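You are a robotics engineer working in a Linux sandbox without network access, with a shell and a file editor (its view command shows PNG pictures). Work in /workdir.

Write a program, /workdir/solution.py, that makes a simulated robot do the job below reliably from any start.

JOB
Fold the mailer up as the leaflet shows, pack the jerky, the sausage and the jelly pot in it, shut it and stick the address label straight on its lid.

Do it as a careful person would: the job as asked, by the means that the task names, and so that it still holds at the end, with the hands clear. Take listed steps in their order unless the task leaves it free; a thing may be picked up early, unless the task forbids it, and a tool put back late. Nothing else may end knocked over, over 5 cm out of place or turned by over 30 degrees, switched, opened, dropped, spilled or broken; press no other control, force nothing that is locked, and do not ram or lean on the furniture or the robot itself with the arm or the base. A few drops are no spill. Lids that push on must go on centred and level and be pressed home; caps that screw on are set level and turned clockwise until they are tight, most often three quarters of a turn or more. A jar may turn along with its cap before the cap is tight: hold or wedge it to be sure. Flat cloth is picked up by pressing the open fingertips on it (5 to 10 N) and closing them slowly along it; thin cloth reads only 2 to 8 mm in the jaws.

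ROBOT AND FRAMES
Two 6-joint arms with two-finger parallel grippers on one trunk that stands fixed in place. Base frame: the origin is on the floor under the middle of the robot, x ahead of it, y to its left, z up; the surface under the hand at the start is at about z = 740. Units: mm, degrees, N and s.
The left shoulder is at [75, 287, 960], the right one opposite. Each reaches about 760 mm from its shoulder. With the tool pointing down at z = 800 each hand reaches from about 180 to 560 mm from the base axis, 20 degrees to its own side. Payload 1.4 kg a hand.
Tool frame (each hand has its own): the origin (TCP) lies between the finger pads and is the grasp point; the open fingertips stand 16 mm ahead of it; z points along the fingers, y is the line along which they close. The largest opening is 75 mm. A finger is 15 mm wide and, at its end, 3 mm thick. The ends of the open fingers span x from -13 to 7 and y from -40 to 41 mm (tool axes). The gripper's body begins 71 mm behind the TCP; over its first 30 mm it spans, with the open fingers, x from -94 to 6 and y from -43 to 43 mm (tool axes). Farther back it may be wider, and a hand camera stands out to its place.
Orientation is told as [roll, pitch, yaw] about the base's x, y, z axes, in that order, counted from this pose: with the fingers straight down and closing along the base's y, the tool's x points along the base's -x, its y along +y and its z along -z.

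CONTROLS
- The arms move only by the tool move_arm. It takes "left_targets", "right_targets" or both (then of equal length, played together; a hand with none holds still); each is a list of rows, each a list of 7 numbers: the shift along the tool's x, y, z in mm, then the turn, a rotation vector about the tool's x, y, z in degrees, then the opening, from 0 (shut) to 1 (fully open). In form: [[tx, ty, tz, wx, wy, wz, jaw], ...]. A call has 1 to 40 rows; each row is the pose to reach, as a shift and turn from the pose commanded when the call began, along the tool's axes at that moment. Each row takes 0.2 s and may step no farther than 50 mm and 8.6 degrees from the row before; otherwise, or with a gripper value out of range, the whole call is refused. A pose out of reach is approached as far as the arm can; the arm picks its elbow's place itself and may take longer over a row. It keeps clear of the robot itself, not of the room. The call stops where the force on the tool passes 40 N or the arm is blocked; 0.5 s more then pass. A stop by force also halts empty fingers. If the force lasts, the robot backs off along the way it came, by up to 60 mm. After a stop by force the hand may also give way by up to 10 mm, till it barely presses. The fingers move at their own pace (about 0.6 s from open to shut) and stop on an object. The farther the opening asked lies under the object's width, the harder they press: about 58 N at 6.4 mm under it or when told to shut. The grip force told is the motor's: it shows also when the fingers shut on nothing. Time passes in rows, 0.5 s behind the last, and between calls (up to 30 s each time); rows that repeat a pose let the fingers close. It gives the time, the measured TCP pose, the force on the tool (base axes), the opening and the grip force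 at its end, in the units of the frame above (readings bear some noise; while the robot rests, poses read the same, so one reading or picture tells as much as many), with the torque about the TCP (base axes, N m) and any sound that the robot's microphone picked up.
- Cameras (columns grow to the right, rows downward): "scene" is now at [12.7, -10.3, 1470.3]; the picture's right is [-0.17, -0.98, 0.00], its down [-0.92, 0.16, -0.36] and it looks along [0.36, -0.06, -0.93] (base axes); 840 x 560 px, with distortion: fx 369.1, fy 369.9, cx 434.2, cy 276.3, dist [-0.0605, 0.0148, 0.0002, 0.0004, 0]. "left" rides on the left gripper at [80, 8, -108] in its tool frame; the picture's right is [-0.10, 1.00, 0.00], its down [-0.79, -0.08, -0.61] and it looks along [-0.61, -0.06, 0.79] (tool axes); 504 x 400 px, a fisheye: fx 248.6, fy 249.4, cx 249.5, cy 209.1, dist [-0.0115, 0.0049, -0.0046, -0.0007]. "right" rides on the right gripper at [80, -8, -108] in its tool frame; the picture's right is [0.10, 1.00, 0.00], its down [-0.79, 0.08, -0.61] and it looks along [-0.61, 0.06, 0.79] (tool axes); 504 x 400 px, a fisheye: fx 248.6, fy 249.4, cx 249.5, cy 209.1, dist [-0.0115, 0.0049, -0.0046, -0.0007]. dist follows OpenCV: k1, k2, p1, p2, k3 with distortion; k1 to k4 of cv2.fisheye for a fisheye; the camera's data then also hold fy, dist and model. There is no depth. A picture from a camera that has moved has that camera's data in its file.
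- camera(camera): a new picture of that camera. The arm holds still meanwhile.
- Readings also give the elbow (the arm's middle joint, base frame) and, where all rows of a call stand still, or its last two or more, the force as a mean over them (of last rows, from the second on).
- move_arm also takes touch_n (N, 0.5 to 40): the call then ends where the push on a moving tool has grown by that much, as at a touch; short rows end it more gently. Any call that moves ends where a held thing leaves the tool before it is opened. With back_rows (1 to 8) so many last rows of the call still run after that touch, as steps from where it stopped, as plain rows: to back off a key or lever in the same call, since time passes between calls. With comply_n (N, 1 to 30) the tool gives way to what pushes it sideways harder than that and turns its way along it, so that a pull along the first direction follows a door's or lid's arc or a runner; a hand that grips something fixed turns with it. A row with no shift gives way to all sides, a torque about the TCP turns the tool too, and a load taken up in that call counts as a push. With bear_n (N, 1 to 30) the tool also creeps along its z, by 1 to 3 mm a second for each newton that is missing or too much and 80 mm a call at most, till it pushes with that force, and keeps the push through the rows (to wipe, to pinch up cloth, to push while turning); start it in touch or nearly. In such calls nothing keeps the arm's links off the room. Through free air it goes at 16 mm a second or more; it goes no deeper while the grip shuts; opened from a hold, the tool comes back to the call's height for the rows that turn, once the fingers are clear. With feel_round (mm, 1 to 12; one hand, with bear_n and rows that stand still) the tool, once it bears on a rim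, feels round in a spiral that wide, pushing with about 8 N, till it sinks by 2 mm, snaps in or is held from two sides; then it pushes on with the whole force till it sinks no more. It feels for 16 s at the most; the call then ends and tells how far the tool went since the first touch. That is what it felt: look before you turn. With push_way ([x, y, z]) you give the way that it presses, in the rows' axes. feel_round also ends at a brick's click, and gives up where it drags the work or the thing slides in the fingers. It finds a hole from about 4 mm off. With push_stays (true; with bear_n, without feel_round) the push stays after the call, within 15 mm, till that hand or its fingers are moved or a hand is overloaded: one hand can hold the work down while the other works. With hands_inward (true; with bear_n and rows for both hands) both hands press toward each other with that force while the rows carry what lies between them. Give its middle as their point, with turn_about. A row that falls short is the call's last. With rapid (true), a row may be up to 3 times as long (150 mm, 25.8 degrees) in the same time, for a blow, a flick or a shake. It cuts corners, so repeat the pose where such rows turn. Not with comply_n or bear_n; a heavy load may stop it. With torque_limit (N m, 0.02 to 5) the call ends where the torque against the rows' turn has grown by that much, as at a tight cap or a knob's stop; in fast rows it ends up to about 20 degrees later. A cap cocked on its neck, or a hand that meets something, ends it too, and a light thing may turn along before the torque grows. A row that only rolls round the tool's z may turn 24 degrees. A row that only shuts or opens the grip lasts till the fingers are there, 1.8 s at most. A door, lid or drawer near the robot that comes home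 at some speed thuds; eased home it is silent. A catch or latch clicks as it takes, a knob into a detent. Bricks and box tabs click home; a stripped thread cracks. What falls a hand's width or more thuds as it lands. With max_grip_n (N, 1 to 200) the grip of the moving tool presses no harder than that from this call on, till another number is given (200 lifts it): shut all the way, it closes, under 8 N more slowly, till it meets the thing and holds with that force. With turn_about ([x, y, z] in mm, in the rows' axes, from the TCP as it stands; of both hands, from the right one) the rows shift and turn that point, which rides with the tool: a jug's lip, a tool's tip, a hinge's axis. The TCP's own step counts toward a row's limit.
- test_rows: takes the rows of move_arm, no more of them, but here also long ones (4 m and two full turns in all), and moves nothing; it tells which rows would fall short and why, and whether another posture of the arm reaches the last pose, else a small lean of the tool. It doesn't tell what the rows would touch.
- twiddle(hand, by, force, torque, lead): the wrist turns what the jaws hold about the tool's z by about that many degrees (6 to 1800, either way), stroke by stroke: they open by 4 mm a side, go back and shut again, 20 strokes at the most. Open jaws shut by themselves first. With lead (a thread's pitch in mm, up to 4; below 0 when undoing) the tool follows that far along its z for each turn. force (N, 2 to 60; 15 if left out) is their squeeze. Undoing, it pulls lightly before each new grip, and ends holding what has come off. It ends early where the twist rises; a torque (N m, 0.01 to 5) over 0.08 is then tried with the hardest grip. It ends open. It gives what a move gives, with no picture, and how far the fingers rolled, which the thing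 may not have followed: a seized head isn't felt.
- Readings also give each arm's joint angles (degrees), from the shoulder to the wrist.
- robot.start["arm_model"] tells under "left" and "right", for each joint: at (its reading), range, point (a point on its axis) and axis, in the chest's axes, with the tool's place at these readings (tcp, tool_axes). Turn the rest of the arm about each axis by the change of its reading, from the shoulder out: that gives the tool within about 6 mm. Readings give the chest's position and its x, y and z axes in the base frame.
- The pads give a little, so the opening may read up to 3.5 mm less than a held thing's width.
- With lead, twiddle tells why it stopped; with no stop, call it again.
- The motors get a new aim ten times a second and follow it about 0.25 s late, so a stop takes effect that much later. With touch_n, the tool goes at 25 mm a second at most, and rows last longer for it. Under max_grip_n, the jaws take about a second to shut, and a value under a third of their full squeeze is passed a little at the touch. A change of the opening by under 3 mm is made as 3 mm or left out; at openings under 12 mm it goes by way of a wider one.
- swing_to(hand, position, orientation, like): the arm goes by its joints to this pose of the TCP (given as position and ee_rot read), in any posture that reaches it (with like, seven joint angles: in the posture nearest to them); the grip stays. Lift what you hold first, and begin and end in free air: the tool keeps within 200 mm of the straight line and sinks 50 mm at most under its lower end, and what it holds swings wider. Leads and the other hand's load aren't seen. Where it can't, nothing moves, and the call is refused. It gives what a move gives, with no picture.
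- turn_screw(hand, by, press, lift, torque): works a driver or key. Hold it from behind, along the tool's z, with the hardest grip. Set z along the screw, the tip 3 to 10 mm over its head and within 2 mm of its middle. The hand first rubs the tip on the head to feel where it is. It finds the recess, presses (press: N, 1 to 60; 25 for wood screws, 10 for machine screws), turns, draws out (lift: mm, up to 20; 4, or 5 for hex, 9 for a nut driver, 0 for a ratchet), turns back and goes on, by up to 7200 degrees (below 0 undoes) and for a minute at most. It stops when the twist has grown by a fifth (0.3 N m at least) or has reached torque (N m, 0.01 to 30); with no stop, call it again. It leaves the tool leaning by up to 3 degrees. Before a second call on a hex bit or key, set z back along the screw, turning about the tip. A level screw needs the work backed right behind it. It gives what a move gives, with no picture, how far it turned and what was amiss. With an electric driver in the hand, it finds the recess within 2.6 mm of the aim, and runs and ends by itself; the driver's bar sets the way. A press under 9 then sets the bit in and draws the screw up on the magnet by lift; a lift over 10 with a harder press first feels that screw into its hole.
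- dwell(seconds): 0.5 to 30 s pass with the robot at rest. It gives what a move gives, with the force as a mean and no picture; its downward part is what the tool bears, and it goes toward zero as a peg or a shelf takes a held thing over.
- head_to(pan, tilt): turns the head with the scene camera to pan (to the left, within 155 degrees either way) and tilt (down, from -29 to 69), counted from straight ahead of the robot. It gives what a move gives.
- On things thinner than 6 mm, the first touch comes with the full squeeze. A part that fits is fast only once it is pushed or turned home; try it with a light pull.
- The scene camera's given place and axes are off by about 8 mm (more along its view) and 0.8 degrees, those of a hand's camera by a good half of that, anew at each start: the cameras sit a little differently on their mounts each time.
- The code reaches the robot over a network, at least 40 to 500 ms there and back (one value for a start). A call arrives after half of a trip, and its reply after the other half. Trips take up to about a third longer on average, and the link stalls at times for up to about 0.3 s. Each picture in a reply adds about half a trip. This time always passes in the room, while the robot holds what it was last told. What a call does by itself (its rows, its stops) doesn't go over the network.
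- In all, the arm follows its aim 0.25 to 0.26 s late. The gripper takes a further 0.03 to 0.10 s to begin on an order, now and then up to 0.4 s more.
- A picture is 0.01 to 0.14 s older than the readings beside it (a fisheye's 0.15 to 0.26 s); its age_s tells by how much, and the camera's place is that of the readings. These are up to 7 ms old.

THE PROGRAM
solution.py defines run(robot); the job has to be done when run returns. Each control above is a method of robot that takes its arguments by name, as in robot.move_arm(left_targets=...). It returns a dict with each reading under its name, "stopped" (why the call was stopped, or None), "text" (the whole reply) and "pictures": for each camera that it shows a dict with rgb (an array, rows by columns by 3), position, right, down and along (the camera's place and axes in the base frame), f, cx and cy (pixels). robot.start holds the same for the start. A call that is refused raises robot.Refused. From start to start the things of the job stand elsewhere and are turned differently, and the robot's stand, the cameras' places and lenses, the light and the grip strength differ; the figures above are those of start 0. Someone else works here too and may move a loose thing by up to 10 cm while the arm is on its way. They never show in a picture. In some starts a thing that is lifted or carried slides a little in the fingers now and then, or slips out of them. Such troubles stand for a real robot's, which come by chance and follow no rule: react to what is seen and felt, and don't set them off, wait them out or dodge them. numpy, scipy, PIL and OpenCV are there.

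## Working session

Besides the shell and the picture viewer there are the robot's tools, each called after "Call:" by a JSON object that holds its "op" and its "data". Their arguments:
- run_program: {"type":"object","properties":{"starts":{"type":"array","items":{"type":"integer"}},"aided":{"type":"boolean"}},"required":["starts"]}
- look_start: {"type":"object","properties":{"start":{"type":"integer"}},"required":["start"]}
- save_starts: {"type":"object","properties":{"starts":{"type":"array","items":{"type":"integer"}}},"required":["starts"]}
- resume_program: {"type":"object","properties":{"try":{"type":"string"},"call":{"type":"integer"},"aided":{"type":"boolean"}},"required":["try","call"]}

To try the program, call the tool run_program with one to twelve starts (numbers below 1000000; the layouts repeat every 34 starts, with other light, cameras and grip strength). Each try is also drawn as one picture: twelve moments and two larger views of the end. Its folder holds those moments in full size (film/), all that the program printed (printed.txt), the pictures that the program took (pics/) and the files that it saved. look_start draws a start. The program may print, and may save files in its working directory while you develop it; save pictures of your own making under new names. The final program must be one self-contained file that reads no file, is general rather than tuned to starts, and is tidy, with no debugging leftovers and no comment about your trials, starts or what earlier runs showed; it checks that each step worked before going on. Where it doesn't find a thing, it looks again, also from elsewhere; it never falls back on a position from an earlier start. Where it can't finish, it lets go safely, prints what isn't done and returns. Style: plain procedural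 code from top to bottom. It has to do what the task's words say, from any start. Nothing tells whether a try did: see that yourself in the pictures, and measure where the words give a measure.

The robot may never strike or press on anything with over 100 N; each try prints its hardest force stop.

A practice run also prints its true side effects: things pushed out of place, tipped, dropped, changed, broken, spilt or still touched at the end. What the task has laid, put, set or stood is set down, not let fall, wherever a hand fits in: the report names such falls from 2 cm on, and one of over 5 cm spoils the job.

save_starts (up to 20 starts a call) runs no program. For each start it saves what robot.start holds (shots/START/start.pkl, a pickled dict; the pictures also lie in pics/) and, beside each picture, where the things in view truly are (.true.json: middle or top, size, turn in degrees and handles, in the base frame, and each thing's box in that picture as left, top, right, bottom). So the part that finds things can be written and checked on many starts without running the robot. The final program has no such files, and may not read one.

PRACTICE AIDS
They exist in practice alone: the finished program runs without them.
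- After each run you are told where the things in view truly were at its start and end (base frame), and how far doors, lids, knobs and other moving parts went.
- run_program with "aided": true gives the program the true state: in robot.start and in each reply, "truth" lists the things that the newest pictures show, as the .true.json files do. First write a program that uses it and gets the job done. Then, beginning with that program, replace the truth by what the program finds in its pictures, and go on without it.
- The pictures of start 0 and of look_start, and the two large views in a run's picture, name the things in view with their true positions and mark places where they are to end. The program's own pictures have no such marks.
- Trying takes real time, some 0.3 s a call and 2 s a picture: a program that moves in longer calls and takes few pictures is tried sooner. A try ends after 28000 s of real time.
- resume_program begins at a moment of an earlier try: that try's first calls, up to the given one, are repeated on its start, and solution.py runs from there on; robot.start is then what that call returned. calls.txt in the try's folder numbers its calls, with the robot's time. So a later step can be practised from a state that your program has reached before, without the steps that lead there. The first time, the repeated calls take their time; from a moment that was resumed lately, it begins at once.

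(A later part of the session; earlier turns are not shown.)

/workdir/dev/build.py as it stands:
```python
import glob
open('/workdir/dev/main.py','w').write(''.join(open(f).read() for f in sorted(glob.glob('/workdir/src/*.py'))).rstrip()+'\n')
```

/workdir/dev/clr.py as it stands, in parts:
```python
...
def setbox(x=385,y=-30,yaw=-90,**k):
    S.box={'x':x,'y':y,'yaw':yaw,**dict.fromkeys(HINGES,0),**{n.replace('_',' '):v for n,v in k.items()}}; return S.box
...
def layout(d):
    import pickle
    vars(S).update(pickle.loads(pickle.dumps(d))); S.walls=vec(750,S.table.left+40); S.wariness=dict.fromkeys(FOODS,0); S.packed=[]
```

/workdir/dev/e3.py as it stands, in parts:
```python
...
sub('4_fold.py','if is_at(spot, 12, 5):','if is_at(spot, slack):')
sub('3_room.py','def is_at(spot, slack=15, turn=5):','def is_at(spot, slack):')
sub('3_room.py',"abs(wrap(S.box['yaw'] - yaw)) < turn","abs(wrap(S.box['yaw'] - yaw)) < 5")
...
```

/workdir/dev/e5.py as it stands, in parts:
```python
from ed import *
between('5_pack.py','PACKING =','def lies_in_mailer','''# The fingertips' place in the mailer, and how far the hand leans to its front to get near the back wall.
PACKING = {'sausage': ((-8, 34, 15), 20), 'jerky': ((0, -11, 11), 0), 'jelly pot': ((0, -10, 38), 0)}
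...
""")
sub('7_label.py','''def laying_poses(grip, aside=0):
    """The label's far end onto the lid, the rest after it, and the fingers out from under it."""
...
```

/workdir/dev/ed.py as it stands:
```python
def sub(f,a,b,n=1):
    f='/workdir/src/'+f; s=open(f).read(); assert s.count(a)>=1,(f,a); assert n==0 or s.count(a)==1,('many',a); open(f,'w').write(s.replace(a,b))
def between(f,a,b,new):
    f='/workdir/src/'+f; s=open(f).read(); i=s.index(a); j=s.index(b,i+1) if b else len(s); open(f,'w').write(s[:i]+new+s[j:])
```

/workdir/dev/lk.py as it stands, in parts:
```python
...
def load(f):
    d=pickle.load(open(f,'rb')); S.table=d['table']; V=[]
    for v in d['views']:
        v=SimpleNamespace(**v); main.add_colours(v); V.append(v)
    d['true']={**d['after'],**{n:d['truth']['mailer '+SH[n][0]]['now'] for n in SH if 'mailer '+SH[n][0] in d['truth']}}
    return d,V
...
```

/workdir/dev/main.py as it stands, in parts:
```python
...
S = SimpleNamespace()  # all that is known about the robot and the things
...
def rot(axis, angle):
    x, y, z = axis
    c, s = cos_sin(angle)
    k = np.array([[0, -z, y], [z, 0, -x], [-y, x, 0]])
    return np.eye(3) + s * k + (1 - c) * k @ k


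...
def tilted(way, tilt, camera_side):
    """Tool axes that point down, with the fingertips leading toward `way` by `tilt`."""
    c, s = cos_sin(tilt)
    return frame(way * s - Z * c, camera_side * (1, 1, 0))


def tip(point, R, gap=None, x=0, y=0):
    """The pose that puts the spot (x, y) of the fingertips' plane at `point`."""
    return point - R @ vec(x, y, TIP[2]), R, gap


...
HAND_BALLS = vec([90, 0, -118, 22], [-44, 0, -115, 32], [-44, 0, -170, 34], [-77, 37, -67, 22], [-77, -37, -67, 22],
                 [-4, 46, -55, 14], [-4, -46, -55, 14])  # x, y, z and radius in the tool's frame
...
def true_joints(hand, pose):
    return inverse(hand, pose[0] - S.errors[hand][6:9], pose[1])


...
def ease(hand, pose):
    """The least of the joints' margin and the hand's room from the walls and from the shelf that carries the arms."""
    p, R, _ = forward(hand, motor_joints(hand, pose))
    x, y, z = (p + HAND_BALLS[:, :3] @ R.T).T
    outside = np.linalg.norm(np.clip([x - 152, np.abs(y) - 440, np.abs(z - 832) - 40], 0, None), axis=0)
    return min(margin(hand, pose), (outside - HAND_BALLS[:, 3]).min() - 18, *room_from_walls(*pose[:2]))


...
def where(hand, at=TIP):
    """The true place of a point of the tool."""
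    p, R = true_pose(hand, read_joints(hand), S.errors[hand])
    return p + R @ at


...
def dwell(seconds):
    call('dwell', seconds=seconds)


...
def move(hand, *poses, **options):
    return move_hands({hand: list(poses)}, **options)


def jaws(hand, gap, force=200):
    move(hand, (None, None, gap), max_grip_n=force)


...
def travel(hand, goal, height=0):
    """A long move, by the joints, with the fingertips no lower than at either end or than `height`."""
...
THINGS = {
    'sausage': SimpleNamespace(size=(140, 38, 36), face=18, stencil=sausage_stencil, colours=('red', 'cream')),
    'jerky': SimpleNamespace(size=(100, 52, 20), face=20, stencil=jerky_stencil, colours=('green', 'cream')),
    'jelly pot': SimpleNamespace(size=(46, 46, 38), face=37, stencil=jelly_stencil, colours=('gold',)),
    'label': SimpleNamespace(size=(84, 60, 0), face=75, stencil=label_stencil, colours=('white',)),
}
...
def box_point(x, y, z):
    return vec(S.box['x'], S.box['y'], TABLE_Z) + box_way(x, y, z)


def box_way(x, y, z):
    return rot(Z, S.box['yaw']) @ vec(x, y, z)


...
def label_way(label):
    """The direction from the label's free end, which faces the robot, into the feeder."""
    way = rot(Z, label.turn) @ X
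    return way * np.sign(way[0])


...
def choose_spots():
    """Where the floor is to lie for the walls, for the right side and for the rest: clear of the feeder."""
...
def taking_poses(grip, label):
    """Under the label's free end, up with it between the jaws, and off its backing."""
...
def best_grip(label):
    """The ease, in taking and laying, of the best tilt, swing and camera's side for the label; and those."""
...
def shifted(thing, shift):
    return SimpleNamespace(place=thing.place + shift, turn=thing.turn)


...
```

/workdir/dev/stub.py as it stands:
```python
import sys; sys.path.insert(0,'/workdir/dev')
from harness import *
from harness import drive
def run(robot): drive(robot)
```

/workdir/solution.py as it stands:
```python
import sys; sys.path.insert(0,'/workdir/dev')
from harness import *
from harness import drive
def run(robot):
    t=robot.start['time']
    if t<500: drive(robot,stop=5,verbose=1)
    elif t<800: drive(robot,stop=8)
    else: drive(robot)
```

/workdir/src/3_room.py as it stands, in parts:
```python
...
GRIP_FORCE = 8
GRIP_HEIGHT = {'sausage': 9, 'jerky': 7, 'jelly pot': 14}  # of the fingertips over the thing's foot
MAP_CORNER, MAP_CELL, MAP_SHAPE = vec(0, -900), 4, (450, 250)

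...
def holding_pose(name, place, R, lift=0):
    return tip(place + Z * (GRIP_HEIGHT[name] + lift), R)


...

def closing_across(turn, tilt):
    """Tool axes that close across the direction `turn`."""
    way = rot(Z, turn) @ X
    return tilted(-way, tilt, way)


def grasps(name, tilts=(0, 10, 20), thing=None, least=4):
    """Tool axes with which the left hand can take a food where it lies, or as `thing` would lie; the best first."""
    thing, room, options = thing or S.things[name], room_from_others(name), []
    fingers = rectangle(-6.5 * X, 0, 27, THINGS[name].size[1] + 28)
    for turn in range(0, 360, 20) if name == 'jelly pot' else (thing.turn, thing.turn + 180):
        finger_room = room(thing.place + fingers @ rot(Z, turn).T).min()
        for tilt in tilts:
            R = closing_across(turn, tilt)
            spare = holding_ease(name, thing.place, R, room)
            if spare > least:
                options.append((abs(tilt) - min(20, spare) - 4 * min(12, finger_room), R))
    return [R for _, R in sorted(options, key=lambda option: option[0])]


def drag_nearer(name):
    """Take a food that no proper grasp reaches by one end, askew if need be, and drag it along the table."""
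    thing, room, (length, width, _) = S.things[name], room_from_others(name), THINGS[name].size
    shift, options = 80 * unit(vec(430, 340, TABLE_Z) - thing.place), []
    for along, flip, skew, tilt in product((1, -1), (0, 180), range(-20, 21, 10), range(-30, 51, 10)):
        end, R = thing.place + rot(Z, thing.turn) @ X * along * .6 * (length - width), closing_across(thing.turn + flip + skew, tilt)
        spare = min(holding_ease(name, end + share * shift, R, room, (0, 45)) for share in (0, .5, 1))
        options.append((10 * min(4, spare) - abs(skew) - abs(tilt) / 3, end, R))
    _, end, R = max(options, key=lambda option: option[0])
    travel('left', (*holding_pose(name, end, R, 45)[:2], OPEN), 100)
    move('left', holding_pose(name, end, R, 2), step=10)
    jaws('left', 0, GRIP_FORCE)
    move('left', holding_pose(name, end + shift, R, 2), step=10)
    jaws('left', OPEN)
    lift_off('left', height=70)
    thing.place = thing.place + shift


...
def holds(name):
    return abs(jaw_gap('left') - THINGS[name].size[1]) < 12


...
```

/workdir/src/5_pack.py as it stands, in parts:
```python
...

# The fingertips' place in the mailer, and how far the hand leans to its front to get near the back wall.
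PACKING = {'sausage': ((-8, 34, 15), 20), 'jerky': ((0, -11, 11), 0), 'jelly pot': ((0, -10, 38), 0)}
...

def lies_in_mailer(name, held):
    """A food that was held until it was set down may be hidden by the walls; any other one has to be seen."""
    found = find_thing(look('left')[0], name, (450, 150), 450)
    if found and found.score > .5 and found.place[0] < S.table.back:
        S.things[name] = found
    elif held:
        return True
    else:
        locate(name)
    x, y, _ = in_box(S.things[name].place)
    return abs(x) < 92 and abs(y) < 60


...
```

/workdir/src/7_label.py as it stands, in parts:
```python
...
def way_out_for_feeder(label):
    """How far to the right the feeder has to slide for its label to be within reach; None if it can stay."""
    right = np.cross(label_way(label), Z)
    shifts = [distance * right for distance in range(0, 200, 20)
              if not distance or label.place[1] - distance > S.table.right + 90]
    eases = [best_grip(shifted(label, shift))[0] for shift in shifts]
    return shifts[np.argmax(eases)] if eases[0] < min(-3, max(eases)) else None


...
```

```bash
cd /workdir; grep -n "THINGS" src/2_vision.py | head; sed -n '/^THINGS/,/^$/p' src/2_vision.py; sed -n '/== 10/,/== 13/p' runs/111_start5/log.txt | cut -c1-200; sed -n '/== 10/,/== 12/p' runs/111_start3/log.txt | cut -c1-200
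```

```text
149:THINGS = {
169:    thing = THINGS[name]
THINGS = {
    'sausage': SimpleNamespace(size=(140, 38, 36), face=18, stencil=sausage_stencil, colours=('red', 'cream')),
    'jerky': SimpleNamespace(size=(100, 52, 20), face=20, stencil=jerky_stencil, colours=('green', 'cream')),
    'jelly pot': SimpleNamespace(size=(46, 46, 38), face=37, stencil=jelly_stencil, colours=('gold',)),
    'label': SimpleNamespace(size=(84, 60, 0), face=75, stencil=label_stencil, colours=('white',)),
}
FOODS = ('sausage', 'jerky', 'jelly pot')

== 10 packing the sausage call 630 t1228 real 1809
  633 find sausage left 0.75 err [ 3. -1.] 0
  637 pick:1049 sausa289,387,61 y86 t0 l[-409 -91  54]g35
  638 put_in:1660 sausa318,175,133 y-89 t1 l[-191 -62 126]g35
  639 put_in:1663 sausa387,-19,64 y-90 t1 l[ 3 8 57]g35
  640 put_in:1666 lid=-12 sausa386,-16,22 y-90 t1 l[ 0 6 14]g35
  643 push_sausage:1650 M410,-17,1 y-100 t0 sausa424,-18,21 y-99 t0 l[ 2 24 26]g0
  651 LOOK lies_in_mail:1678 d0.003 0.1s err 2.0,-4.6,-0.4 lt=90/95 li=90/85 rt=90/93 ri=90/86
  651 find sausage scene 0.66 err [ 5. -6.] -0
== 11 packing the jerky call 651 t1279 real 1867
  654 find jerky left 0.78 err [-1. -2.] 0
  658 pick:1049 jerky451,545,50 y179 t1 l[-560 -64  49]g52
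  659 put_in:1660 jerky385,179,128 y80 t1 l[-190 -60 128]g52
  660 put_in:1663 jerky397,-20,57 y80 t0 l[ 2 -13 58]g52
  661 put_in:1666 jerky400,-21,45 y79 t7 l[ 3 -10 41]g53
  662 put_in:1668 jerky390,-19,29 y78 t90 l[ 3 -2 25]g61
  663 put_in:1671 jerky387,-18,29 y81 t90 l[ -2 -13 77]g61
  669 LOOK lies_in_mail:1678 d0.003 0.1s err 2.1,-4.6,-0.4 lt=90/95 li=90/85 rt=90/93 ri=90/86
  669 find jerky scene None
== 12 packing the jelly pot call 669 t1317 real 1911
  672 find jelly pot left 0.95 err [0. 0.] -0
  676 pick:1049 jelly331,530,62 y7 t1 l[-526 -181  58]g45
  677 put_in:1660 jelly384,175,129 y-53 t1 l[-188 -61 125]g45
  678 put_in:1663 jelly397,-20,87 y-53 t0 l[ 2 -12 84]g45
  679 put_in:1666 jelly398,-20,74 y-53 t0 l[ 1 -11 62]g45
  687 LOOK lies_in_mail:1678 d0.003 0.1s err 2.0,-4.6,-0.4 lt=90/95 li=90/85 rt=90/93 ri=90/86
  687 find jelly pot scene 0.70 err [29. -6.] 0
== 13 folding in the wings of the lid call 687 t1352 real 1946
== 10 packing the sausage call 496 t822 real 1331
  499 find sausage left 0.81 err [2. 2.] -0
  503 pick:1049 sausa295,390,62 y-97 t0 l[-410 -104  54]g35
  504 put_in:1660 sausa334,172,134 y90 t1 l[-190 -60 126]g35
  505 put_in:1663 sausa393,-21,61 y89 t1 l[ 2 5 56]g35
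  506 put_in:1666 lid=-8 sausa401,-26,25 y89 t2 l[ 7 13 19]g35
  507 put_in:1668 sausa401,-27,21 y89 t0 l[ 8 14 19]g47
  509 push_sausage:1650 M400,-21,0 y-90 t0 sausa432,-27,21 y89 t0 l[ 3 24 25]g0
  517 LOOK lies_in_mail:1678 d0.011 0.1s err 2.3,-0.4,0.2 lid=-5/-9 lt=90/94 li=90/85 ri=90/87
  517 find sausage scene 0.81 err [ 4. -2.] 0
== 11 packing the jerky call 517 t867 real 1385
  520 find jerky left 0.69 err [3. 3.] 0
  524 pick:1049 jerky564,361,50 y-105 t1 l[-385 166  49]g52
  525 put_in:1660 jerky338,168,132 y-90 t1 l[-191 -61 130]g52
  526 put_in:1663 jerky385,-27,58 y-90 t1 l[ 4 -13 58]g52
  527 put_in:1666 jerky386,-23,16 y-90 t1 l[ -1 -11 16]g52
  528 put_in:1668 jerky385,-23,13 y-91 t0 l[ -1 -11 16]g60
  535 LOOK lies_in_mail:1678 d0.009 0.1s err 1.8,-0.3,0.2 lid=-6/-9 lt=90/94 li=90/85 ri=90/87
  535 find jerky scene None
== 12 packing the jelly pot call 535 t896 real 1419
```

```bash
cd /workdir/dev; cat t49.py; cat clr.py | head -70; python - <<'E'
import pickle,glob
for r in ('114_start30','111_start3','111_start5','111_start9','111_start7','111_start19'):
    o=[]
    for f in sorted(glob.glob(f'/workdir/runs/{r}/look*.pkl'))[-9:]:
        T=pickle.load(open(f,'rb'))['truth']; o.append((f[-8:-4],round(T['sausage']['tilt']),round(T['mailer lid']['now']),round(T['mailer back wall']['now'])))
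    print(r,o)
E
```

```text
from clr import *
S.walls=vec(750,700)
LOCK={f'{s}_{p}':90 for s in SIDE for p in ('outer','top','inner','front_ear','back_ear')}
for lid in (-12,0):
  for by in (-30,):
    setbox(385,by,lid=lid,front=88,back=88,**LOCK); c=Card(S.box,skip=('floor',))
    for roll in (15,20,25):
      for y in (30,34):
        o=f'lid{lid} roll{roll} y{y}'
        for tilt in (0,10,20,40):
            R=closing_across(90,tilt); Rr=rot(box_way(1,0,0),roll)@R
            mid=box_point(0,y,3+21); res=[]
            for up in (0,20,45,80,110):
                p=tip(mid+Rr@R.T@(Z*(9-18+up)),Rr,47); H=hand_points(47); W=p[0]+H@p[1].T; d,i=c.t.query(W); k=d.argmin(); res.append((d[k]-1.5,c.n[i[k]],H[k].round(),up,ease('left',p)))
            w=min(res,key=lambda r:r[0]); o+=f' | t{tilt} {w[0]:.0f} {w[1]} {w[2]} up{w[3]} e{min(r[4] for r in res):.0f}'
        print(o)
import sys; sys.path.insert(0,'/workdir/dev')
from main import *
import main
from scipy.spatial import cKDTree
np.set_printoptions(precision=1,suppress=True,linewidth=200)
S.errors={'scene':np.zeros(6),'left':np.zeros(15),'right':np.zeros(15)}
def fill(outline,c=3):
    o=np.array(outline,np.float32); g=np.mgrid[o[:,0].min():o[:,0].max()+.1:c,o[:,1].min():o[:,1].max()+.1:c].reshape(2,-1).T
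    g=g[[cv2.pointPolygonTest(o,tuple(map(float,p)),False)>=0 for p in g]]
    return np.vstack([np.c_[g,np.full(len(g),1.5)],closed_line([(x,y,1.5) for x,y in outline],c)])
FACE={n:fill(p[3]) for n,p in PANELS.items()}
def frames(box):
    F={'floor':(rot(Z,box['yaw']),vec(box['x'],box['y'],TABLE_Z))}
    for name in HINGES:
        parent,hinge,(dx,dy),_=PANELS[name]; (R,p),fold,hinge=F[parent],rot((dy,-dx,0),box[name]),vec(*hinge,1.5)
        F[name]=R@fold,p+R@(hinge-fold@hinge)
    return F
class Card:
    def __init__(s,box,skip=()):
        F=frames(box); N=[n for n in F if n not in skip]; s.P=np.vstack([FACE[n]@F[n][0].T+F[n][1] for n in N]); s.n=np.concatenate([[n]*len(FACE[n]) for n in N]); s.t=cKDTree(s.P)
    def clear(s,pose,dmin=14):
        H=hand_points(pose[2] or 0); H=H[16-H[:,2]>=dmin]; W=pose[0]+H@pose[1].T; d,i=s.t.query(W,distance_upper_bound=40); d=np.minimum(d-1.5,38); dt=W[:,2]-TABLE_Z
        k=np.argmin(np.minimum(d,dt)); return min(d[k],dt[k]),('table' if dt[k]<d[k] else s.n[min(i[k],len(s.n)-1)]),H[k].round()
_c={}
def hand_points(gap):
    gap=round(gap/4)*4
    if gap in _c: return _c[gap]
    P=[]
    for d in np.r_[0:40:4,40:88:6]:
        x0=np.interp(d,[0,20,40,60,76,87],[-6,-21,-38,-55,-94,-94]); x1=7+3*min(d/60,1); t=np.interp(d,[0,30,87],[3,8,30])
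        for s in(1,-1):
            for x in np.linspace(x0,x1,int((x1-x0)/5)+2): P.append((x,s*(gap/2+t*np.interp(x,[x0,x0*.5,7],[.6,1,1])),16-d)); P.append((x,s*gap/2,16-d))
    for z in(-71,-85,-101):
        for x in np.arange(-94,7,10):
            for y in np.arange(-60,61,10):
                if z==-71 or abs(y)==60 or x in(-94,6): P.append((x,y,z))
    for z in range(-105,-230,-12):
        for a in range(0,360,24): P.append((-44+33*cos_sin(a)[0],33*cos_sin(a)[1],z))
    for x in range(10,75,8): P.append((x,0,-105))
    for a in(-1,0,1):
        for b in(-1,0,1):
            for c in(-1,0,1): P.append((90+17*a,18*b,-118+17*c))
    _c[gap]=np.array(P,float); return _c[gap]
def setbox(x=385,y=-30,yaw=-90,**k):
    S.box={'x':x,'y':y,'yaw':yaw,**dict.fromkeys(HINGES,0),**{n.replace('_',' '):v for n,v in k.items()}}; return S.box
def ck(run,k):
    import pickle,glob,os,re
    n=int(re.search(rf'\b{k}@(\d+)',open(f'/workdir/runs/{run}/printed.txt').read()).group(1))
    t=float(open(f'/workdir/runs/{run}/calls.txt').read().split('\n')[n-1].split()[1]) if n else 0
    c=[]
    for f in glob.glob('/workdir/dev/ck2/*.pkl'):
        if abs(float(os.path.basename(f).split('_')[0])-t)<3:
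            a,b=pickle.load(open(f,'rb'))
            if b['n']==n and b['k']==k: c.append((abs(float(os.path.basename(f).split('_')[0])-t),-os.path.getmtime(f),a))
    vars(S).update(min(c,key=lambda x:x[:2])[2]); return len(c)
def layout(d):
    import pickle
    vars(S).update(pickle.loads(pickle.dumps(d))); S.walls=vec(750,S.table.left+40); S.wariness=dict.fromkeys(FOODS,0); S.packed=[]
114_start30 [('0534', 36, -10, 89), ('0573', 36, -10, 89), ('0591', 36, -10, 89), ('0612', 36, -11, 90), ('0632', 36, -13, 89), ('0646', 36, 37, 91), ('0680', 36, 91, 91), ('0687', 36, 92, 91)]
111_start3 [('0517', 0, -9, 89), ('0535', 0, -9, 89), ('0553', 0, -9, 89), ('0574', 0, -11, 90), ('0590', 0, -10, 89), ('0604', 0, 35, 91), ('0639', 0, 91, 91), ('0646', 0, 92, 91), ('0689', 0, 92, 91)]
111_start5 [('0651', 0, -13, 89), ('0669', 0, -13, 89), ('0687', 0, -13, 89), ('0708', 0, -12, 90), ('0728', 1, -15, 88), ('0742', 4, 39, 91), ('0776', 0, 91, 91), ('0783', 0, 92, 91), ('0826', 0, 92, 91)]
111_start9 [('0521', 0, -15, 89), ('0547', 0, -15, 89), ('0565', 0, -15, 89), ('0586', 0, -12, 90), ('0606', 0, -17, 89), ('0620', 0, 36, 91), ('0655', 0, 91, 91), ('0662', 0, 92, 91), ('0705', 0, 92, 91)]
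111_start7 [('0557', 0, -7, 89), ('0576', 0, -7, 89), ('0594', 0, -7, 89), ('0615', 0, -10, 90), ('0635', 0, -9, 89), ('0652', 0, 40, 91), ('0686', 0, 91, 91), ('0693', 0, 92, 91), ('0736', 0, 92, 91)]
111_start19 [('0546', 0, -9, 89), ('0564', 0, -9, 89), ('0598', 0, -9, 89), ('0619', 0, -10, 90), ('0635', 0, -10, 89), ('0649', 0, 39, 91), ('0683', 0, 91, 91), ('0690', 0, 92, 91), ('0737', 0, 91, 91)]
```

```bash
cd /workdir/dev; sed -i 's/for lid in (-12,0)/for lid in (-12,-7,0)/; s/for roll in (15,20,25)/for roll in (10,13,15)/; s/for y in (30,34)/for y in (26,30,33)/; s/for tilt in (0,10,20,40)/for tilt in (0,20)/' t49.py; python t49.py
```

```text
lid-12 roll10 y26 | t0 1 lid [-84.  60. -71.] up0 e18 | t20 0 lid [  6.  60. -71.] up0 e47
lid-12 roll10 y30 | t0 -0 lid [-84.  60. -71.] up0 e16 | t20 -1 lid [ 10.  47. -54.] up0 e46
lid-12 roll10 y33 | t0 -1 back [  5.  38. -30.] up0 e15 | t20 -1 back [ -0.  36. -24.] up0 e45
lid-12 roll13 y26 | t0 6 lid [-84.  60. -71.] up0 e24 | t20 3 lid [  6.  60. -71.] up0 e52
lid-12 roll13 y30 | t0 2 right wing [-94.  60. -71.] up0 e23 | t20 -0 lid [  6.  60. -71.] up0 e51
lid-12 roll13 y33 | t0 -0 lid [-84.  60. -71.] up0 e22 | t20 -1 back [  5.  40. -36.] up0 e50
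lid-12 roll15 y26 | t0 6 back [-2. 27. 16.] up0 e28 | t20 6 back [ 7. 27. 16.] up0 e55
lid-12 roll15 y30 | t0 2 back [-2. 27. 16.] up0 e27 | t20 2 back [ 7. 27. 16.] up0 e54
lid-12 roll15 y33 | t0 -1 back [-2. 27. 16.] up0 e26 | t20 -0 back [-2. 27. 16.] up0 e53
lid-7 roll10 y26 | t0 -0 lid [-84.  60. -71.] up0 e18 | t20 -0 lid [-34.  60. -71.] up0 e47
lid-7 roll10 y30 | t0 -0 lid [-84.  60. -85.] up0 e16 | t20 -1 lid [-24.  60. -85.] up0 e46
lid-7 roll10 y33 | t0 -1 back [  5.  38. -30.] up0 e15 | t20 -1 back [ -0.  36. -24.] up0 e45
lid-7 roll13 y26 | t0 2 lid [-54.  60. -71.] up0 e24 | t20 -0 lid [  6.  60. -71.] up0 e52
lid-7 roll13 y30 | t0 -0 right wing [-94.  60. -71.] up0 e23 | t20 0 lid [-14.  60. -71.] up0 e51
lid-7 roll13 y33 | t0 -0 back [ 7. 28. 12.] up0 e22 | t20 -1 back [  5.  40. -36.] up0 e50
lid-7 roll15 y26 | t0 6 right wing [-94.  60. -71.] up0 e28 | t20 3 lid [  6.  60. -71.] up0 e55
lid-7 roll15 y30 | t0 2 lid [-84.  60. -71.] up0 e27 | t20 0 lid [  6.  60. -71.] up0 e54
lid-7 roll15 y33 | t0 -1 lid [-84.  60. -71.] up0 e26 | t20 -0 back [-2. 27. 16.] up0 e53
lid0 roll10 y26 | t0 -0 lid [ -84.   60. -101.] up0 e18 | t20 -1 lid [-10.  52. -66.] up0 e47
lid0 roll10 y30 | t0 -1 lid [ -84.   60. -101.] up20 e16 | t20 -1 lid [-20.  45. -48.] up0 e46
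lid0 roll10 y33 | t0 -1 lid [-45.  42. -48.] up0 e15 | t20 -1 back [ -0.  36. -24.] up0 e45
lid0 roll13 y26 | t0 0 lid [-84.  60. -71.] up0 e24 | t20 -0 lid [  6.  60. -85.] up0 e52
lid0 roll13 y30 | t0 -1 lid [-84.  60. -71.] up20 e23 | t20 -1 lid [ -5.  52. -66.] up0 e51
lid0 roll13 y33 | t0 -1 lid [-54.  50. -66.] up0 e22 | t20 -1 back [  5.  40. -36.] up0 e50
lid0 roll15 y26 | t0 0 lid [  6.  60. -71.] up0 e28 | t20 -0 lid [  6.  60. -71.] up0 e55
lid0 roll15 y30 | t0 0 lid [-84.  60. -85.] up0 e27 | t20 -1 lid [-44.  60. -71.] up0 e54
lid0 roll15 y33 | t0 -1 lid [-84.  60. -71.] up20 e26 | t20 -1 lid [-34.  60. -85.] up0 e53
```

```bash
cd /workdir; ls runs/114_start30 | head -30; sed -n '1,60p' runs/114_start30/calls.txt | cut -c1-200 | awk 'NR<5'; grep -nE '^(53[4-9]|54[0-9]|55[0-9]|56[01]) ' runs/114_start30/calls.txt | cut -c1-260
```

```text
calls.txt
film
film.png
log.txt
look0534.pkl
look0573.pkl
look0591.pkl
look0612.pkl
look0632.pkl
look0646.pkl
look0680.pkl
look0687.pkl
pics
printed.txt
solution.py
1 1.3 s head_to
2 6.5 s move_arm
3 7.6 s swing_to
4 11.8 s move_arm
534:534 1106.2 s camera
535:535 1112.4 s move_arm
536:536 1113.8 s dwell
537:537 1114.2 s camera
538:538 1116.0 s move_arm
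539:539 1117.7 s move_arm
540:540 1118.9 s move_arm
541:541 1120.6 s move_arm
542:542 1122.3 s move_arm
543:543 1123.7 s dwell
544:544 1124.2 s camera
545:545 1126.2 s move_arm
546:546 1127.6 s dwell
547:547 1128.0 s camera
548:548 1129.9 s move_arm
549:549 1131.6 s move_arm
550:550 1132.9 s move_arm
551:551 1134.0 s move_arm
552:552 1135.7 s move_arm
553:553 1137.2 s dwell
554:554 1137.6 s camera
555:555 1139.7 s move_arm
556:556 1141.2 s dwell
557:557 1141.7 s camera
558:558 1143.5 s move_arm
559:559 1145.2 s move_arm
560:560 1147.0 s move_arm
561:561 1148.7 s move_arm
```

```bash
cd /workdir; for s in 1 3 5 7 9 12 16 19 25 30 33; do echo "== $s: $(sed -n '/== 10/,/== 13/p' runs/111_start$s/log.txt | grep -E 'find .* left' | awk '{print $1$3}' | tr '\n' ' ')"; done
```

```text
== 1: 521sausage 542jerky 560jelly 567jelly 570jelly 577jelly 580jelly 
== 3: 499sausage 520jerky 538jelly 
== 5: 633sausage 654jerky 672jelly 
== 7: 539sausage 560jerky 579jelly 
== 9: 503sausage 529jerky 532jerky 550jelly 
== 12: 518sausage 539jerky 557jelly 
== 16: 579sausage 600jerky 610jerky 613jerky 631jelly 
== 19: 528sausage 549jerky 567jelly 570jelly 580jelly 583jelly 
== 25: 501sausage 522jerky 532jerky 535jerky 553jelly 
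== 30: 519sausage 540jerky 558jelly 
== 33: 502sausage 512sausage 515sausage 536jerky 554jelly 
```

```bash
cd /workdir/dev; cat t40.py; sed -n '/== 16/,$p' ../runs/111_start30/log.txt | cut -c1-260; cat t39.py | head -60
```

```text
from clr import *
import pickle
L=pickle.load(open('layouts.pkl','rb'))
for s in L:
    d=L[s]
    layout(d); choose_spots(); x,y,_=S.spots['rest']; setbox(460,y)
    lab=S.things['label']; right=np.cross(label_way(lab),Z)
    e,g=best_grip(lab)
    print(s,lab.place[:2],lab.turn,round(e),g,'' if e>=7 else [(dist,round(e),g) for dist in (40,80,120,140,160) for e,g in [best_grip(shifted(lab,dist*right))]], S.table.right)
== 16 sticking the label on call 658 t1410 real 2098
  660 push_mailer_:1925 B=89 l[ 3 -42 33]g70
  665 LOOK push_mailer_:1929 d0.000 0.1s err 41.1,4.6,10.7 lid=91/84 tf=89/95 lt=90/95 li=90/85
  666 find label scene 0.87 err [-7. -2.] 0
  675 slide_feeder:1999 addre240,-361,75 y-102 t0 label281,-369,37 y-102 t0 r[ 281 -195  21]g70
  676 slide_feeder:1999 addre239,-370,75 y-101 t0 label279,-378,37 y-101 t0 r[ 289 -198  22]g70
  677 slide_feeder:1999 addre237,-381,75 y-101 t0 label277,-389,37 y-101 t0 r[ 299 -203  21]g70
  678 slide_feeder:1999 addre234,-393,75 y-101 t0 label275,-401,38 y-101 t0 r[ 310 -208  22]g70
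  679 slide_feeder:1999 addre232,-403,75 y-101 t0 label272,-411,37 y-101 t0 r[ 321 -210  22]g70
  680 slide_feeder:1999 addre230,-415,75 y-101 t0 label270,-423,38 y-101 t0 r[ 332 -213  23]g70
  681 slide_feeder:1999 addre227,-427,75 y-101 t0 label267,-435,38 y-101 t0 r[ 343 -218  22]g70
  682 slide_feeder:1999 addre225,-437,75 y-101 t0 label265,-446,38 y-101 t0 r[ 353 -218  22]g70
  683 slide_feeder:1999 addre223,-448,75 y-102 t0 label263,-457,37 y-102 t0 r[ 363 -224  22]g70
  686 find label scene 0.74 err [-6.9 -1. ] 0
  688 take_label:2010  r[ 409 -296 135]g45 right hand out of reach, approached as far as the arm can:row 2 (row 2: the arm would meet the robot's body; short by 12.0 mm and 0.0 degrees)
  691 find label right 0.68 err [-3.9  2. ] 0
  692 take_label:2020 addre223,-449,78 y-102 t3 r[ 410 -271  78]g45
  693 take_label:2021 addre233,-452,139 y-102 t49 r[ 411 -270 156]g0
  694 held_label:2027 addre494,-56,146 y-89 t22 r[ 26 -8 157]g0
  695 realign:336 addre484,-55,140 y-89 t22 
  held (45, 45, 1) (np.float64(0.0), np.float64(-3.9999999999999987))
  697 lay_label:2053 addre486,-49,108 y-89 t46 r[ 20 -10 125]g0
  698 lay_label:2054 addre488,-50,92 y-89 t24 r[ 20 -16 101]g0
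  700 lay_label:2058 addre488,-51,92 y-89 t37 l[20 20 83]g0
  702 lay_label:2060 addre486,-51,90 y-88 t26 r[ 24 -26 108]g16
  704 lay_label:2062 B=91 addre481,-51,81 y-88 t8 r[ 21 -54 141]g16
  710 stick_label:2084 addre478,-52,80 y-88 t7 l[ 28 -22 88]g0
  720 stick_label:2084 addre474,-53,80 y-89 t7 l[27 -7 87]g40
  735 slide_feeder:1999 label264,-452,38 y-102 t0 r[ 480 -240  19]g70
  736 slide_feeder:1999 label265,-446,37 y-102 t0 r[ 473 -240  20]g70
  737 slide_feeder:1999 label267,-439,37 y-102 t0 r[ 466 -237  22]g70
  738 slide_feeder:1999 label269,-428,37 y-102 t0 r[ 455 -237  21]g70
  739 slide_feeder:1999 label272,-417,38 y-102 t0 r[ 444 -232  22]g70
  740 slide_feeder:1999 label275,-402,37 y-102 t0 r[ 429 -232  23]g70
  741 slide_feeder:1999 label276,-394,38 y-102 t0 r[ 421 -229  21]g70
  742 slide_feeder:1999 label278,-385,37 y-102 t0 r[ 412 -225  23]g70
  743 slide_feeder:1999 label281,-372,38 y-102 t0 r[ 399 -227  22]g70
  744 slide_feeder:1999 label283,-362,38 y-102 t0 r[ 390 -220  22]g70
  751 LOOK stick_label:2090 d0.000 0.2s err 31.5,3.2,9.3 lid=91/82 tf=89/97 lt=90/95 li=90/85
  751 find label scene 0.83 err [-0.4 -1.8] 1
from clr import *
import pickle,time
L=pickle.load(open('layouts.pkl','rb'))
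def aside(name,keep_out,o):
    c=free_spot(name,keep_out); t=S.things[name]
    if c:
        R,place,spin=c; o.append(f"{name[:5]} {t.place[:2].round()}->{place[:2].round()} t{np.degrees(np.arccos(-R[2,2])):.0f}"); t.place=place; t.turn+=spin
    else:
        o.append(f'DRAG {name[:5]} {t.place[:2].round()}'); t.place=t.place+80*unit(vec(430,340,TABLE_Z)-t.place)
for s,d in L.items():
    if len(sys.argv)>1 and str(s) not in sys.argv[1:]: continue
    layout(d); choose_spots(); o=[]; t0=time.time(); S.packed=[]
    keep_out = work_area()
    for moves in range(10):
        in_the_way = [name for name in FOODS if lies_in(name,keep_out)]
        if not in_the_way: break
        aside(next((name for name in in_the_way if free_spot(name, keep_out)), in_the_way[0]),keep_out,o)
    else: o.append('FAIL')
    n=len(o); o.append('PACK'); x,y,_=S.spots['rest']; setbox(x,y)
    for name in FOODS:
        for _ in range(6):
            if grasps(name): break
            aside(name,room_from([rectangle(box_point(0, 0, 0), S.box['yaw'], 440, 500)]),o)
        else: o.append('FAIL')
        S.packed.append(name)
    if len(o)>4 or n+1<len(o) or time.time()-t0>4: print(s,f'{time.time()-t0:.0f}s',*o,sep=' | ')
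```

```bash
cd /workdir/dev; cat > e6.py <<'E'
from ed import *
sub('3_room.py',"""MAP_CORNER, MAP_CELL""","""GRIP_LEAN = {'sausage': 7, 'jerky': 0, 'jelly pot': 0}  # about the thing's length
MAP_CORNER, MAP_CELL""")
sub('3_room.py','''def closing_across(turn, tilt):
    """Tool axes that close across the direction `turn`."""
    way = rot(Z, turn) @ X
    return tilted(-way, tilt, way)
''','''def closing_across(turn, tilt, leaning=0):
    """Tool axes that close across the direction `turn`."""
    way = rot(Z, turn) @ X
    return rot(-way, leaning) @ tilted(-way, tilt, way)
''')
sub('3_room.py',"R = closing_across(turn, tilt)\n","R = closing_across(turn, tilt, GRIP_LEAN[name])\n")
sub('3_room.py','''def drag_nearer(name):''','''def grip_food():
    jaws('left', 0, GRIP_FORCE)
    dwell(.7)


def drag_nearer(name):''')
sub('3_room.py',"""    jaws('left', 0, GRIP_FORCE)
    move('left', holding_pose(name, end + shift""","""    grip_food()
    move('left', holding_pose(name, end + shift""")
sub('3_room.py',"""            jaws('left', 0, GRIP_FORCE)
            if abs""","""            grip_food()
            if abs""")
between('5_pack.py',"# The fingertips' place in the mailer","def lies_in_mailer",'''# The fingertips' place in the mailer, and how much more the hand leans to its front to keep off the lid.
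# Let go from less than 18 degrees, the sausage settles on its flat foot again instead of rolling on.
PACKING = {'sausage': ((-8, 38, 15), 12), 'jerky': ((0, -10, 11), 0), 'jelly pot': ((0, -10, 38), 0)}


def put_in(name, R):
    """Set the food in the left hand down in the mailer; tells whether it was still held then."""
    place, leaning = box_point(*PACKING[name][0]), rot(box_way(1, 0, 0), PACKING[name][1])
    closing = R[:, 1] @ rot(Z, S.box['yaw'])
    R = rot(Z, 90 - np.degrees(np.arctan2(closing[1], closing[0]))) @ R
    upward, before = np.cross(box_way(1, 0, 0), leaning @ R[:, 1]), box_way(0, -9, 0)

    def at(lift, off=0):
        return tip(place + off + lift * upward, leaning @ R)

    way_in = [tip(box_point(-190, -60, 130), R), tip(box_point(0, -50, 130), R), at(80, before + 20 * Z)]
    travel('left', way_in[0])
    if not holds(name):
        return False
    move('left', *way_in[1:], at(45, before))
    off = .7 * (place + before + 45 * upward - where('left')) * (1, 1, 0)
    move('left', at(12, off + before), step=10)
    move('left', at(3, off), at(0, off), step=6)
    held = holds(name)
    jaws('left', THINGS[name].size[1] + 9)
    move('left', at(55), step=15)
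    move('left', *way_in[::-1])
    return held


''')
E
python e6.py; python build.py; time python t39.py; python t40.py
```

```text
2 | 1s | sausa [290. 355.]->[294. 385.] t7 | jelly [540. 296.]->[476. 476.] t0 | DRAG jerky [579.  72.] | jerky [540. 142.]->[359. 515.] t20 | PACK
16 | 1s | sausa [378. 249.]->[411. 476.] t7 | jelly [588. 184.]->[567. 424.] t20 | PACK | jerky [623. 322.]->[515. 320.] t30
18 | 22s | sausa [359. 225.]->[294. 385.] t7 | jerky [521. 199.]->[554. 359.] t10 | jelly [469.  82.]->[658. 346.] t40 | PACK | jelly [658. 346.]->[515. 346.] t40
22 | 2s | sausa [394. 423.]->[398. 476.] t7 | jelly [535. 221.]->[567. 346.] t20 | DRAG jerky [688. 123.] | DRAG jerky [627. 174.] | jerky [566. 226.]->[554. 476.] t20 | PACK
23 | 0s | sausa [413. 354.]->[333. 502.] t7 | PACK | jerky [650. 417.]->[515. 372.] t40
25 | 3s | sausa [317. 194.]->[294. 385.] t7 | jerky [567. 161.]->[658. 359.] t40 | PACK | jerky [658. 359.]->[515. 255.] t40
33 | 0s | jerky [435. 460.]->[437. 489.] t0 | PACK | sausa [249. 366.]->[294. 372.] t12
0 [ 210. -449.] 17.0 6 (45, 30, 1) [(40, 4, (45, 15, 1)), (80, 4, (45, 15, 1)), (120, 4, (45, 15, 1)), (140, 4, (45, 15, 1)), (160, 2, (40, 15, 1))] -720.0
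1 [ 477. -474.] 7.0 8 (45, -15, -1)  -480.0
2 [ 388. -403.] -15.0 7 (45, 0, -1) [(40, 8, (45, 15, -1)), (80, 8, (45, 0, -1)), (120, 8, (45, 0, -1)), (140, 8, (45, -15, -1)), (160, 8, (45, -15, -1))] -605.0
3 [ 361. -466.] -31.0 8 (45, 0, -1)  -765.0
4 [ 386. -324.] -19.0 8 (45, 0, -1)  -640.0
5 [ 381. -388.] -29.0 8 (45, 0, -1)  -620.0
6 [ 522. -374.] -30.0 8 (45, 0, -1)  -600.0
7 [ 339. -471.] 12.0 8 (45, 30, 1)  -630.0
8 [ 395. -451.] 29.0 4 (45, 15, 1) [(40, 4, (45, 15, 1)), (80, 4, (45, 15, 1)), (120, -5, (45, 0, 1)), (140, -5, (45, 0, 1)), (160, -5, (45, 0, 1))] -620.0
9 [ 492. -268.] -21.0 8 (45, 0, -1)  -615.0
10 [ 252. -314.] 36.0 6 (45, 45, 1) [(40, 3, (45, 30, 1)), (80, 3, (45, 30, 1)), (120, 3, (45, 30, 1)), (140, -1, (45, 30, 1)), (160, -4, (45, 15, 1))] -685.0
11 [ 455. -350.] -22.0 8 (45, 0, -1)  -630.0
12 [ 561. -358.] -38.0 8 (45, 0, -1)  -590.0
13 [ 296. -365.] -12.0 8 (30, -15, -1)  -775.0
14 [ 358. -357.] 2.0 8 (45, 30, 1)  -495.0
15 [ 428. -378.] -24.0 8 (45, 0, -1)  -795.0
16 [ 551. -471.] 10.0 8 (45, -15, -1)  -615.0
17 [ 595. -261.] -36.0 8 (45, 0, -1)  -635.0
18 [ 381. -471.] -37.0 8 (45, 0, -1)  -704.415
19 [ 449. -499.] 24.0 4 (45, 15, 1) [(40, 4, (45, 15, 1)), (80, -5, (45, 0, 1)), (120, -5, (45, 0, 1)), (140, -20, (45, -15, 1)), (160, -20, (45, -15, 1))] -690.0
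20 [ 520. -409.] 5.0 8 (45, 0, -1)  -620.0
21 [ 449. -419.] 1.0 8 (45, 0, -1)  -710.0
22 [ 440. -423.] -2.0 8 (45, 0, -1)  -600.0
23 [ 511. -356.] -15.0 8 (45, 0, -1)  -645.0
24 [ 319. -485.] 4.0 8 (45, 30, 1)  -700.0
25 [ 381. -550.] 29.0 1 (45, 15, 1) [(40, -5, (45, 0, 1)), (80, -5, (45, 0, 1)), (120, -20, (45, -15, 1)), (140, -20, (45, -15, 1)), (160, -20, (45, -15, 1))] -545.0
26 [ 509. -354.] -2.0 8 (45, 0, -1)  -575.0
27 [ 505. -354.] -10.0 8 (45, 0, -1)  -615.0
28 [ 485. -461.] 14.0 8 (45, 30, 1)  -551.53
29 [ 557. -286.] 16.0 8 (45, 0, -1)  -480.0
30 [ 241. -356.] -12.0 -32 (40, -15, -1) [(40, -32, (45, 15, 1)), (80, -8, (45, 45, 1)), (120, 8, (45, 30, 1)), (140, 8, (45, 30, 1)), (160, 8, (45, 30, 1))] -625.0
31 [ 421. -286.] -27.0 8 (45, 0, -1)  -570.0
32 [ 535. -410.] 10.0 8 (45, 0, -1)  -705.0
33 [ 433. -346.] -27.0 8 (45, 0, -1)  -575.0
real	0m54.388s
user	0m54.393s
sys	0m0.128s
```

```bash
cd /workdir/dev; cat > t50.py <<'E'
from clr import *
import pickle
L=pickle.load(open('layouts.pkl','rb'))
def show(lab,g,tag):
    for i in (0,1,2,-1):
        p,R,gap=taking_poses(g,lab)[i]; q=true_joints('right',(p,R)); B=p+HAND_BALLS[:,:3]@R.T
        print(tag,g,i,'e%.0f'%ease('right',(p,R,gap)),'q',q.round(),'balls',*[b.round().astype(int) for b in B[[1,2,3,4,5,6]]])
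for s,ds in ((30,(100,120,160)),(0,(0,)),(10,(0,)),(13,(0,))):
    layout(L[s]); choose_spots(); x,y,_=S.spots['rest']; setbox(460,y)
    lab=S.things['label']; right=np.cross(label_way(lab),Z)
    for d in ds:
        l=shifted(lab,d*right); e,g=best_grip(l); show(l,g,f'{s} {d} {e:.0f}')
E
python t50.py; for r in 109_start0 109_start10; do sed -n '/== 16/,$p' ../runs/$r/log.txt | cut -c1-200 | grep -E 'take_label|held|FAIL'; done; ls ../runs | grep -E '^(099|109)'
```

```text
30 100 8 (45, 45, 1) 0 e12 q [-86.  35. 116.  76.  47. -22.] balls [ 115 -558  914] [  80 -590  942] [ 182 -561  900] [ 131 -550  848] [ 171 -498  937] [ 107 -484  872]
30 100 8 (45, 45, 1) 1 e12 q [-86.  44. 116.  67.  47. -22.] balls [ 115 -558  862] [  80 -590  890] [ 182 -561  848] [ 131 -550  796] [ 171 -498  885] [ 107 -484  820]
30 100 8 (45, 45, 1) 2 e16 q [-81.  46. 115.  64.  44. -18.] balls [ 139 -563  854] [ 104 -595  882] [ 207 -567  840] [ 155 -556  788] [ 195 -503  877] [ 132 -489  812]
30 100 8 (45, 45, 1) -1 e10 q [-81.  32. 113.  78.  44. -18.] balls [ 140 -563  936] [ 105 -596  964] [ 208 -567  922] [ 156 -556  870] [ 196 -503  959] [ 133 -489  894]
30 120 8 (45, 30, 1) 0 e17 q [-90.  23. 123.  64.  46. -14.] balls [  94 -553  936] [  55 -573  969] [ 159 -572  921] [ 108 -561  868] [ 161 -502  946] [  98 -488  880]
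30 120 8 (45, 30, 1) 1 e16 q [-90.  33. 125.  53.  46. -14.] balls [  94 -553  884] [  55 -573  917] [ 159 -572  869] [ 108 -561  816] [ 161 -502  894] [  98 -488  828]
30 120 8 (45, 30, 1) 2 e15 q [-85.  34. 125.  48.  43.  -8.] balls [ 118 -559  876] [  80 -578  909] [ 183 -577  861] [ 132 -566  808] [ 186 -507  886] [ 122 -493  820]
30 120 8 (45, 30, 1) -1 e23 q [-85.  20. 121.  65.  43.  -7.] balls [ 120 -559  958] [  81 -579  991] [ 184 -577  943] [ 133 -566  890] [ 187 -507  968] [ 123 -493  903]
30 160 8 (45, 30, 1) 0 e18 q [-92.  30. 112.  70.  46. -16.] balls [  86 -592  936] [  47 -612  969] [ 150 -611  921] [  99 -600  868] [ 153 -541  946] [  89 -527  880]
30 160 8 (45, 30, 1) 1 e28 q [-92.  38. 114.  60.  46. -16.] balls [  86 -592  884] [  47 -612  917] [ 150 -611  869] [  99 -600  816] [ 153 -541  894] [  89 -527  828]
30 160 8 (45, 30, 1) 2 e26 q [-87.  39. 114.  55.  44. -10.] balls [ 110 -598  876] [  71 -618  909] [ 175 -616  861] [ 124 -605  808] [ 178 -546  886] [ 114 -532  820]
30 160 8 (45, 30, 1) -1 e17 q [-87.  27. 110.  71.  44. -10.] balls [ 111 -598  958] [  73 -618  991] [ 176 -616  943] [ 125 -605  890] [ 179 -546  968] [ 115 -533  903]
0 0 6 (45, 30, 1) 0 e7 q [-79.  34. 108.  81.  56. -32.] balls [ 142 -578  936] [ 118 -614  969] [ 208 -563  921] [ 158 -578  868] [ 176 -500  946] [ 114 -519  880]
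0 0 6 (45, 30, 1) 1 e17 q [-79.  42. 109.  71.  56. -32.] balls [ 142 -578  884] [ 118 -614  917] [ 208 -563  869] [ 158 -578  816] [ 176 -500  894] [ 114 -519  828]
0 0 6 (45, 30, 1) 2 e21 q [-75.  43. 110.  67.  53. -28.] balls [ 166 -571  876] [ 142 -607  909] [ 232 -556  861] [ 182 -571  808] [ 200 -493  886] [ 138 -512  820]
0 0 6 (45, 30, 1) -1 e6 q [-74.  31. 107.  82.  53. -28.] balls [ 167 -570  958] [ 143 -607  991] [ 233 -555  943] [ 183 -571  890] [ 201 -493  968] [ 139 -512  903]
10 0 6 (45, 45, 1) 0 e8 q [-46.  36. 115.  80.  54. -30.] balls [ 259 -462  914] [ 259 -510  942] [ 306 -414  900] [ 264 -445  848] [ 252 -380  937] [ 199 -418  872]
10 0 6 (45, 45, 1) 1 e15 q [-46.  45. 115.  71.  54. -30.] balls [ 259 -462  862] [ 259 -510  890] [ 306 -414  848] [ 264 -445  796] [ 252 -380  885] [ 199 -418  820]
10 0 6 (45, 45, 1) 2 e16 q [-41.  47. 115.  68.  50. -26.] balls [ 279 -447  854] [ 280 -495  882] [ 327 -400  840] [ 284 -430  788] [ 272 -365  877] [ 219 -403  812]
10 0 6 (45, 45, 1) -1 e6 q [-41.  33. 114.  82.  50. -25.] balls [ 280 -447  936] [ 280 -494  964] [ 328 -399  922] [ 285 -430  870] [ 273 -365  959] [ 220 -403  894]
13 0 8 (30, -15, -1) 0 e17 q [ 19. -27. 158.  30. 118. -60.] balls [ 222 -271  966] [ 199 -252 1012] [ 221 -251  900] [ 284 -264  937] [ 195 -321  902] [ 273 -337  948]
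13 0 8 (30, -15, -1) 1 e9 q [ 19. -14. 166.   9. 118. -60.] balls [ 222 -271  914] [ 199 -252  960] [ 221 -251  848] [ 284 -264  885] [ 195 -321  850] [ 273 -337  896]
13 0 8 (30, -15, -1) 2 e12 q [ 14.  -5. 163.   1. 116. -65.] balls [ 246 -276  906] [ 223 -257  952] [ 246 -256  840] [ 309 -270  877] [ 219 -326  842] [ 297 -343  888]
13 0 8 (30, -15, -1) -1 e24 q [ 15. -25. 151.  34. 117. -64.] balls [ 244 -276  993] [ 221 -256 1039] [ 243 -256  927] [ 306 -269  964] [ 217 -325  928] [ 295 -342  974]
  694 take_label:1975 addre214,-450,129 y-73 t49 r[ 410 -289 150]g0
  695 held_label:1981 addre471,-57,142 y-88 t22 r[ 26 -20 151]g0
  held (45, 15, 1) (np.float64(0.0), np.float64(-2.0000000000000013))
  693 take_label:1975 addre257,-313,130 y-54 t49 r[ 363 -251 150]g0
  694 held_label:1981 addre484,27,139 y-87 t21 r[ 26 -18 151]g0
  held (45, 45, 1) (np.float64(0.0), np.float64(-1.9999999999999993))
099_start1
099_start13
099_start17
099_start2
099_start22
099_start25
099_start31
099_start9
109_start0
109_start10
109_start12
109_start18
109_start19
109_start2
109_start25
109_start3
109_start30
109_start31
109_start7
109_start9
```

```bash
cd /workdir; ls runs/114_start30/pics | tail -12; python - <<'E'
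import cv2,glob
f=sorted(glob.glob('/workdir/runs/114_start30/film/*'))
print(f)
E
```

```text
786_right.json
786_right.png
793_scene.json
793_scene.png
799_right.json
799_right.png
806_scene.json
806_scene.png
812_right.json
812_right.png
815_scene.json
815_scene.png
['/workdir/runs/114_start30/film/00_0s.png', '/workdir/runs/114_start30/film/01_47s.png', '/workdir/runs/114_start30/film/02_123s.png', '/workdir/runs/114_start30/film/03_205s.png', '/workdir/runs/114_start30/film/04_323s.png', '/workdir/runs/114_start30/film/05_684s.png', '/workdir/runs/114_start30/film/06_847s.png', '/workdir/runs/114_start30/film/07_1104s.png', '/workdir/runs/114_start30/film/08_1256s.png', '/workdir/runs/114_start30/film/09_1434s.png', '/workdir/runs/114_start30/film/10_1616s.png', '/workdir/runs/114_start30/film/11_1648s.png']
```

```bash
cd /workdir/dev; cat > e7.py <<'E'
from ed import *
sub('7_label.py',"""    shifts = [distance * right for distance in range(0, 200, 20)
              if not distance or label.place[1] - distance > S.table.right + 90]
    eases = [best_grip(shifted(label, shift))[0] for shift in shifts]
    return shifts[np.argmax(eases)] if eases[0] < min(-3, max(eases)) else None
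""","""    shifts = [distance * right for distance in range(160, -1, -20)
              if not distance or label.place[1] - distance > S.table.right + 90]
    eases = [best_grip(shifted(label, shift))[0] for shift in shifts]
    return shifts[np.argmax(eases)] if eases[-1] < min(-3, max(eases)) else None
""")
E
python e7.py; python build.py; cd ..; cp dev/stub.py solution.py
```

```text
(no output)
```

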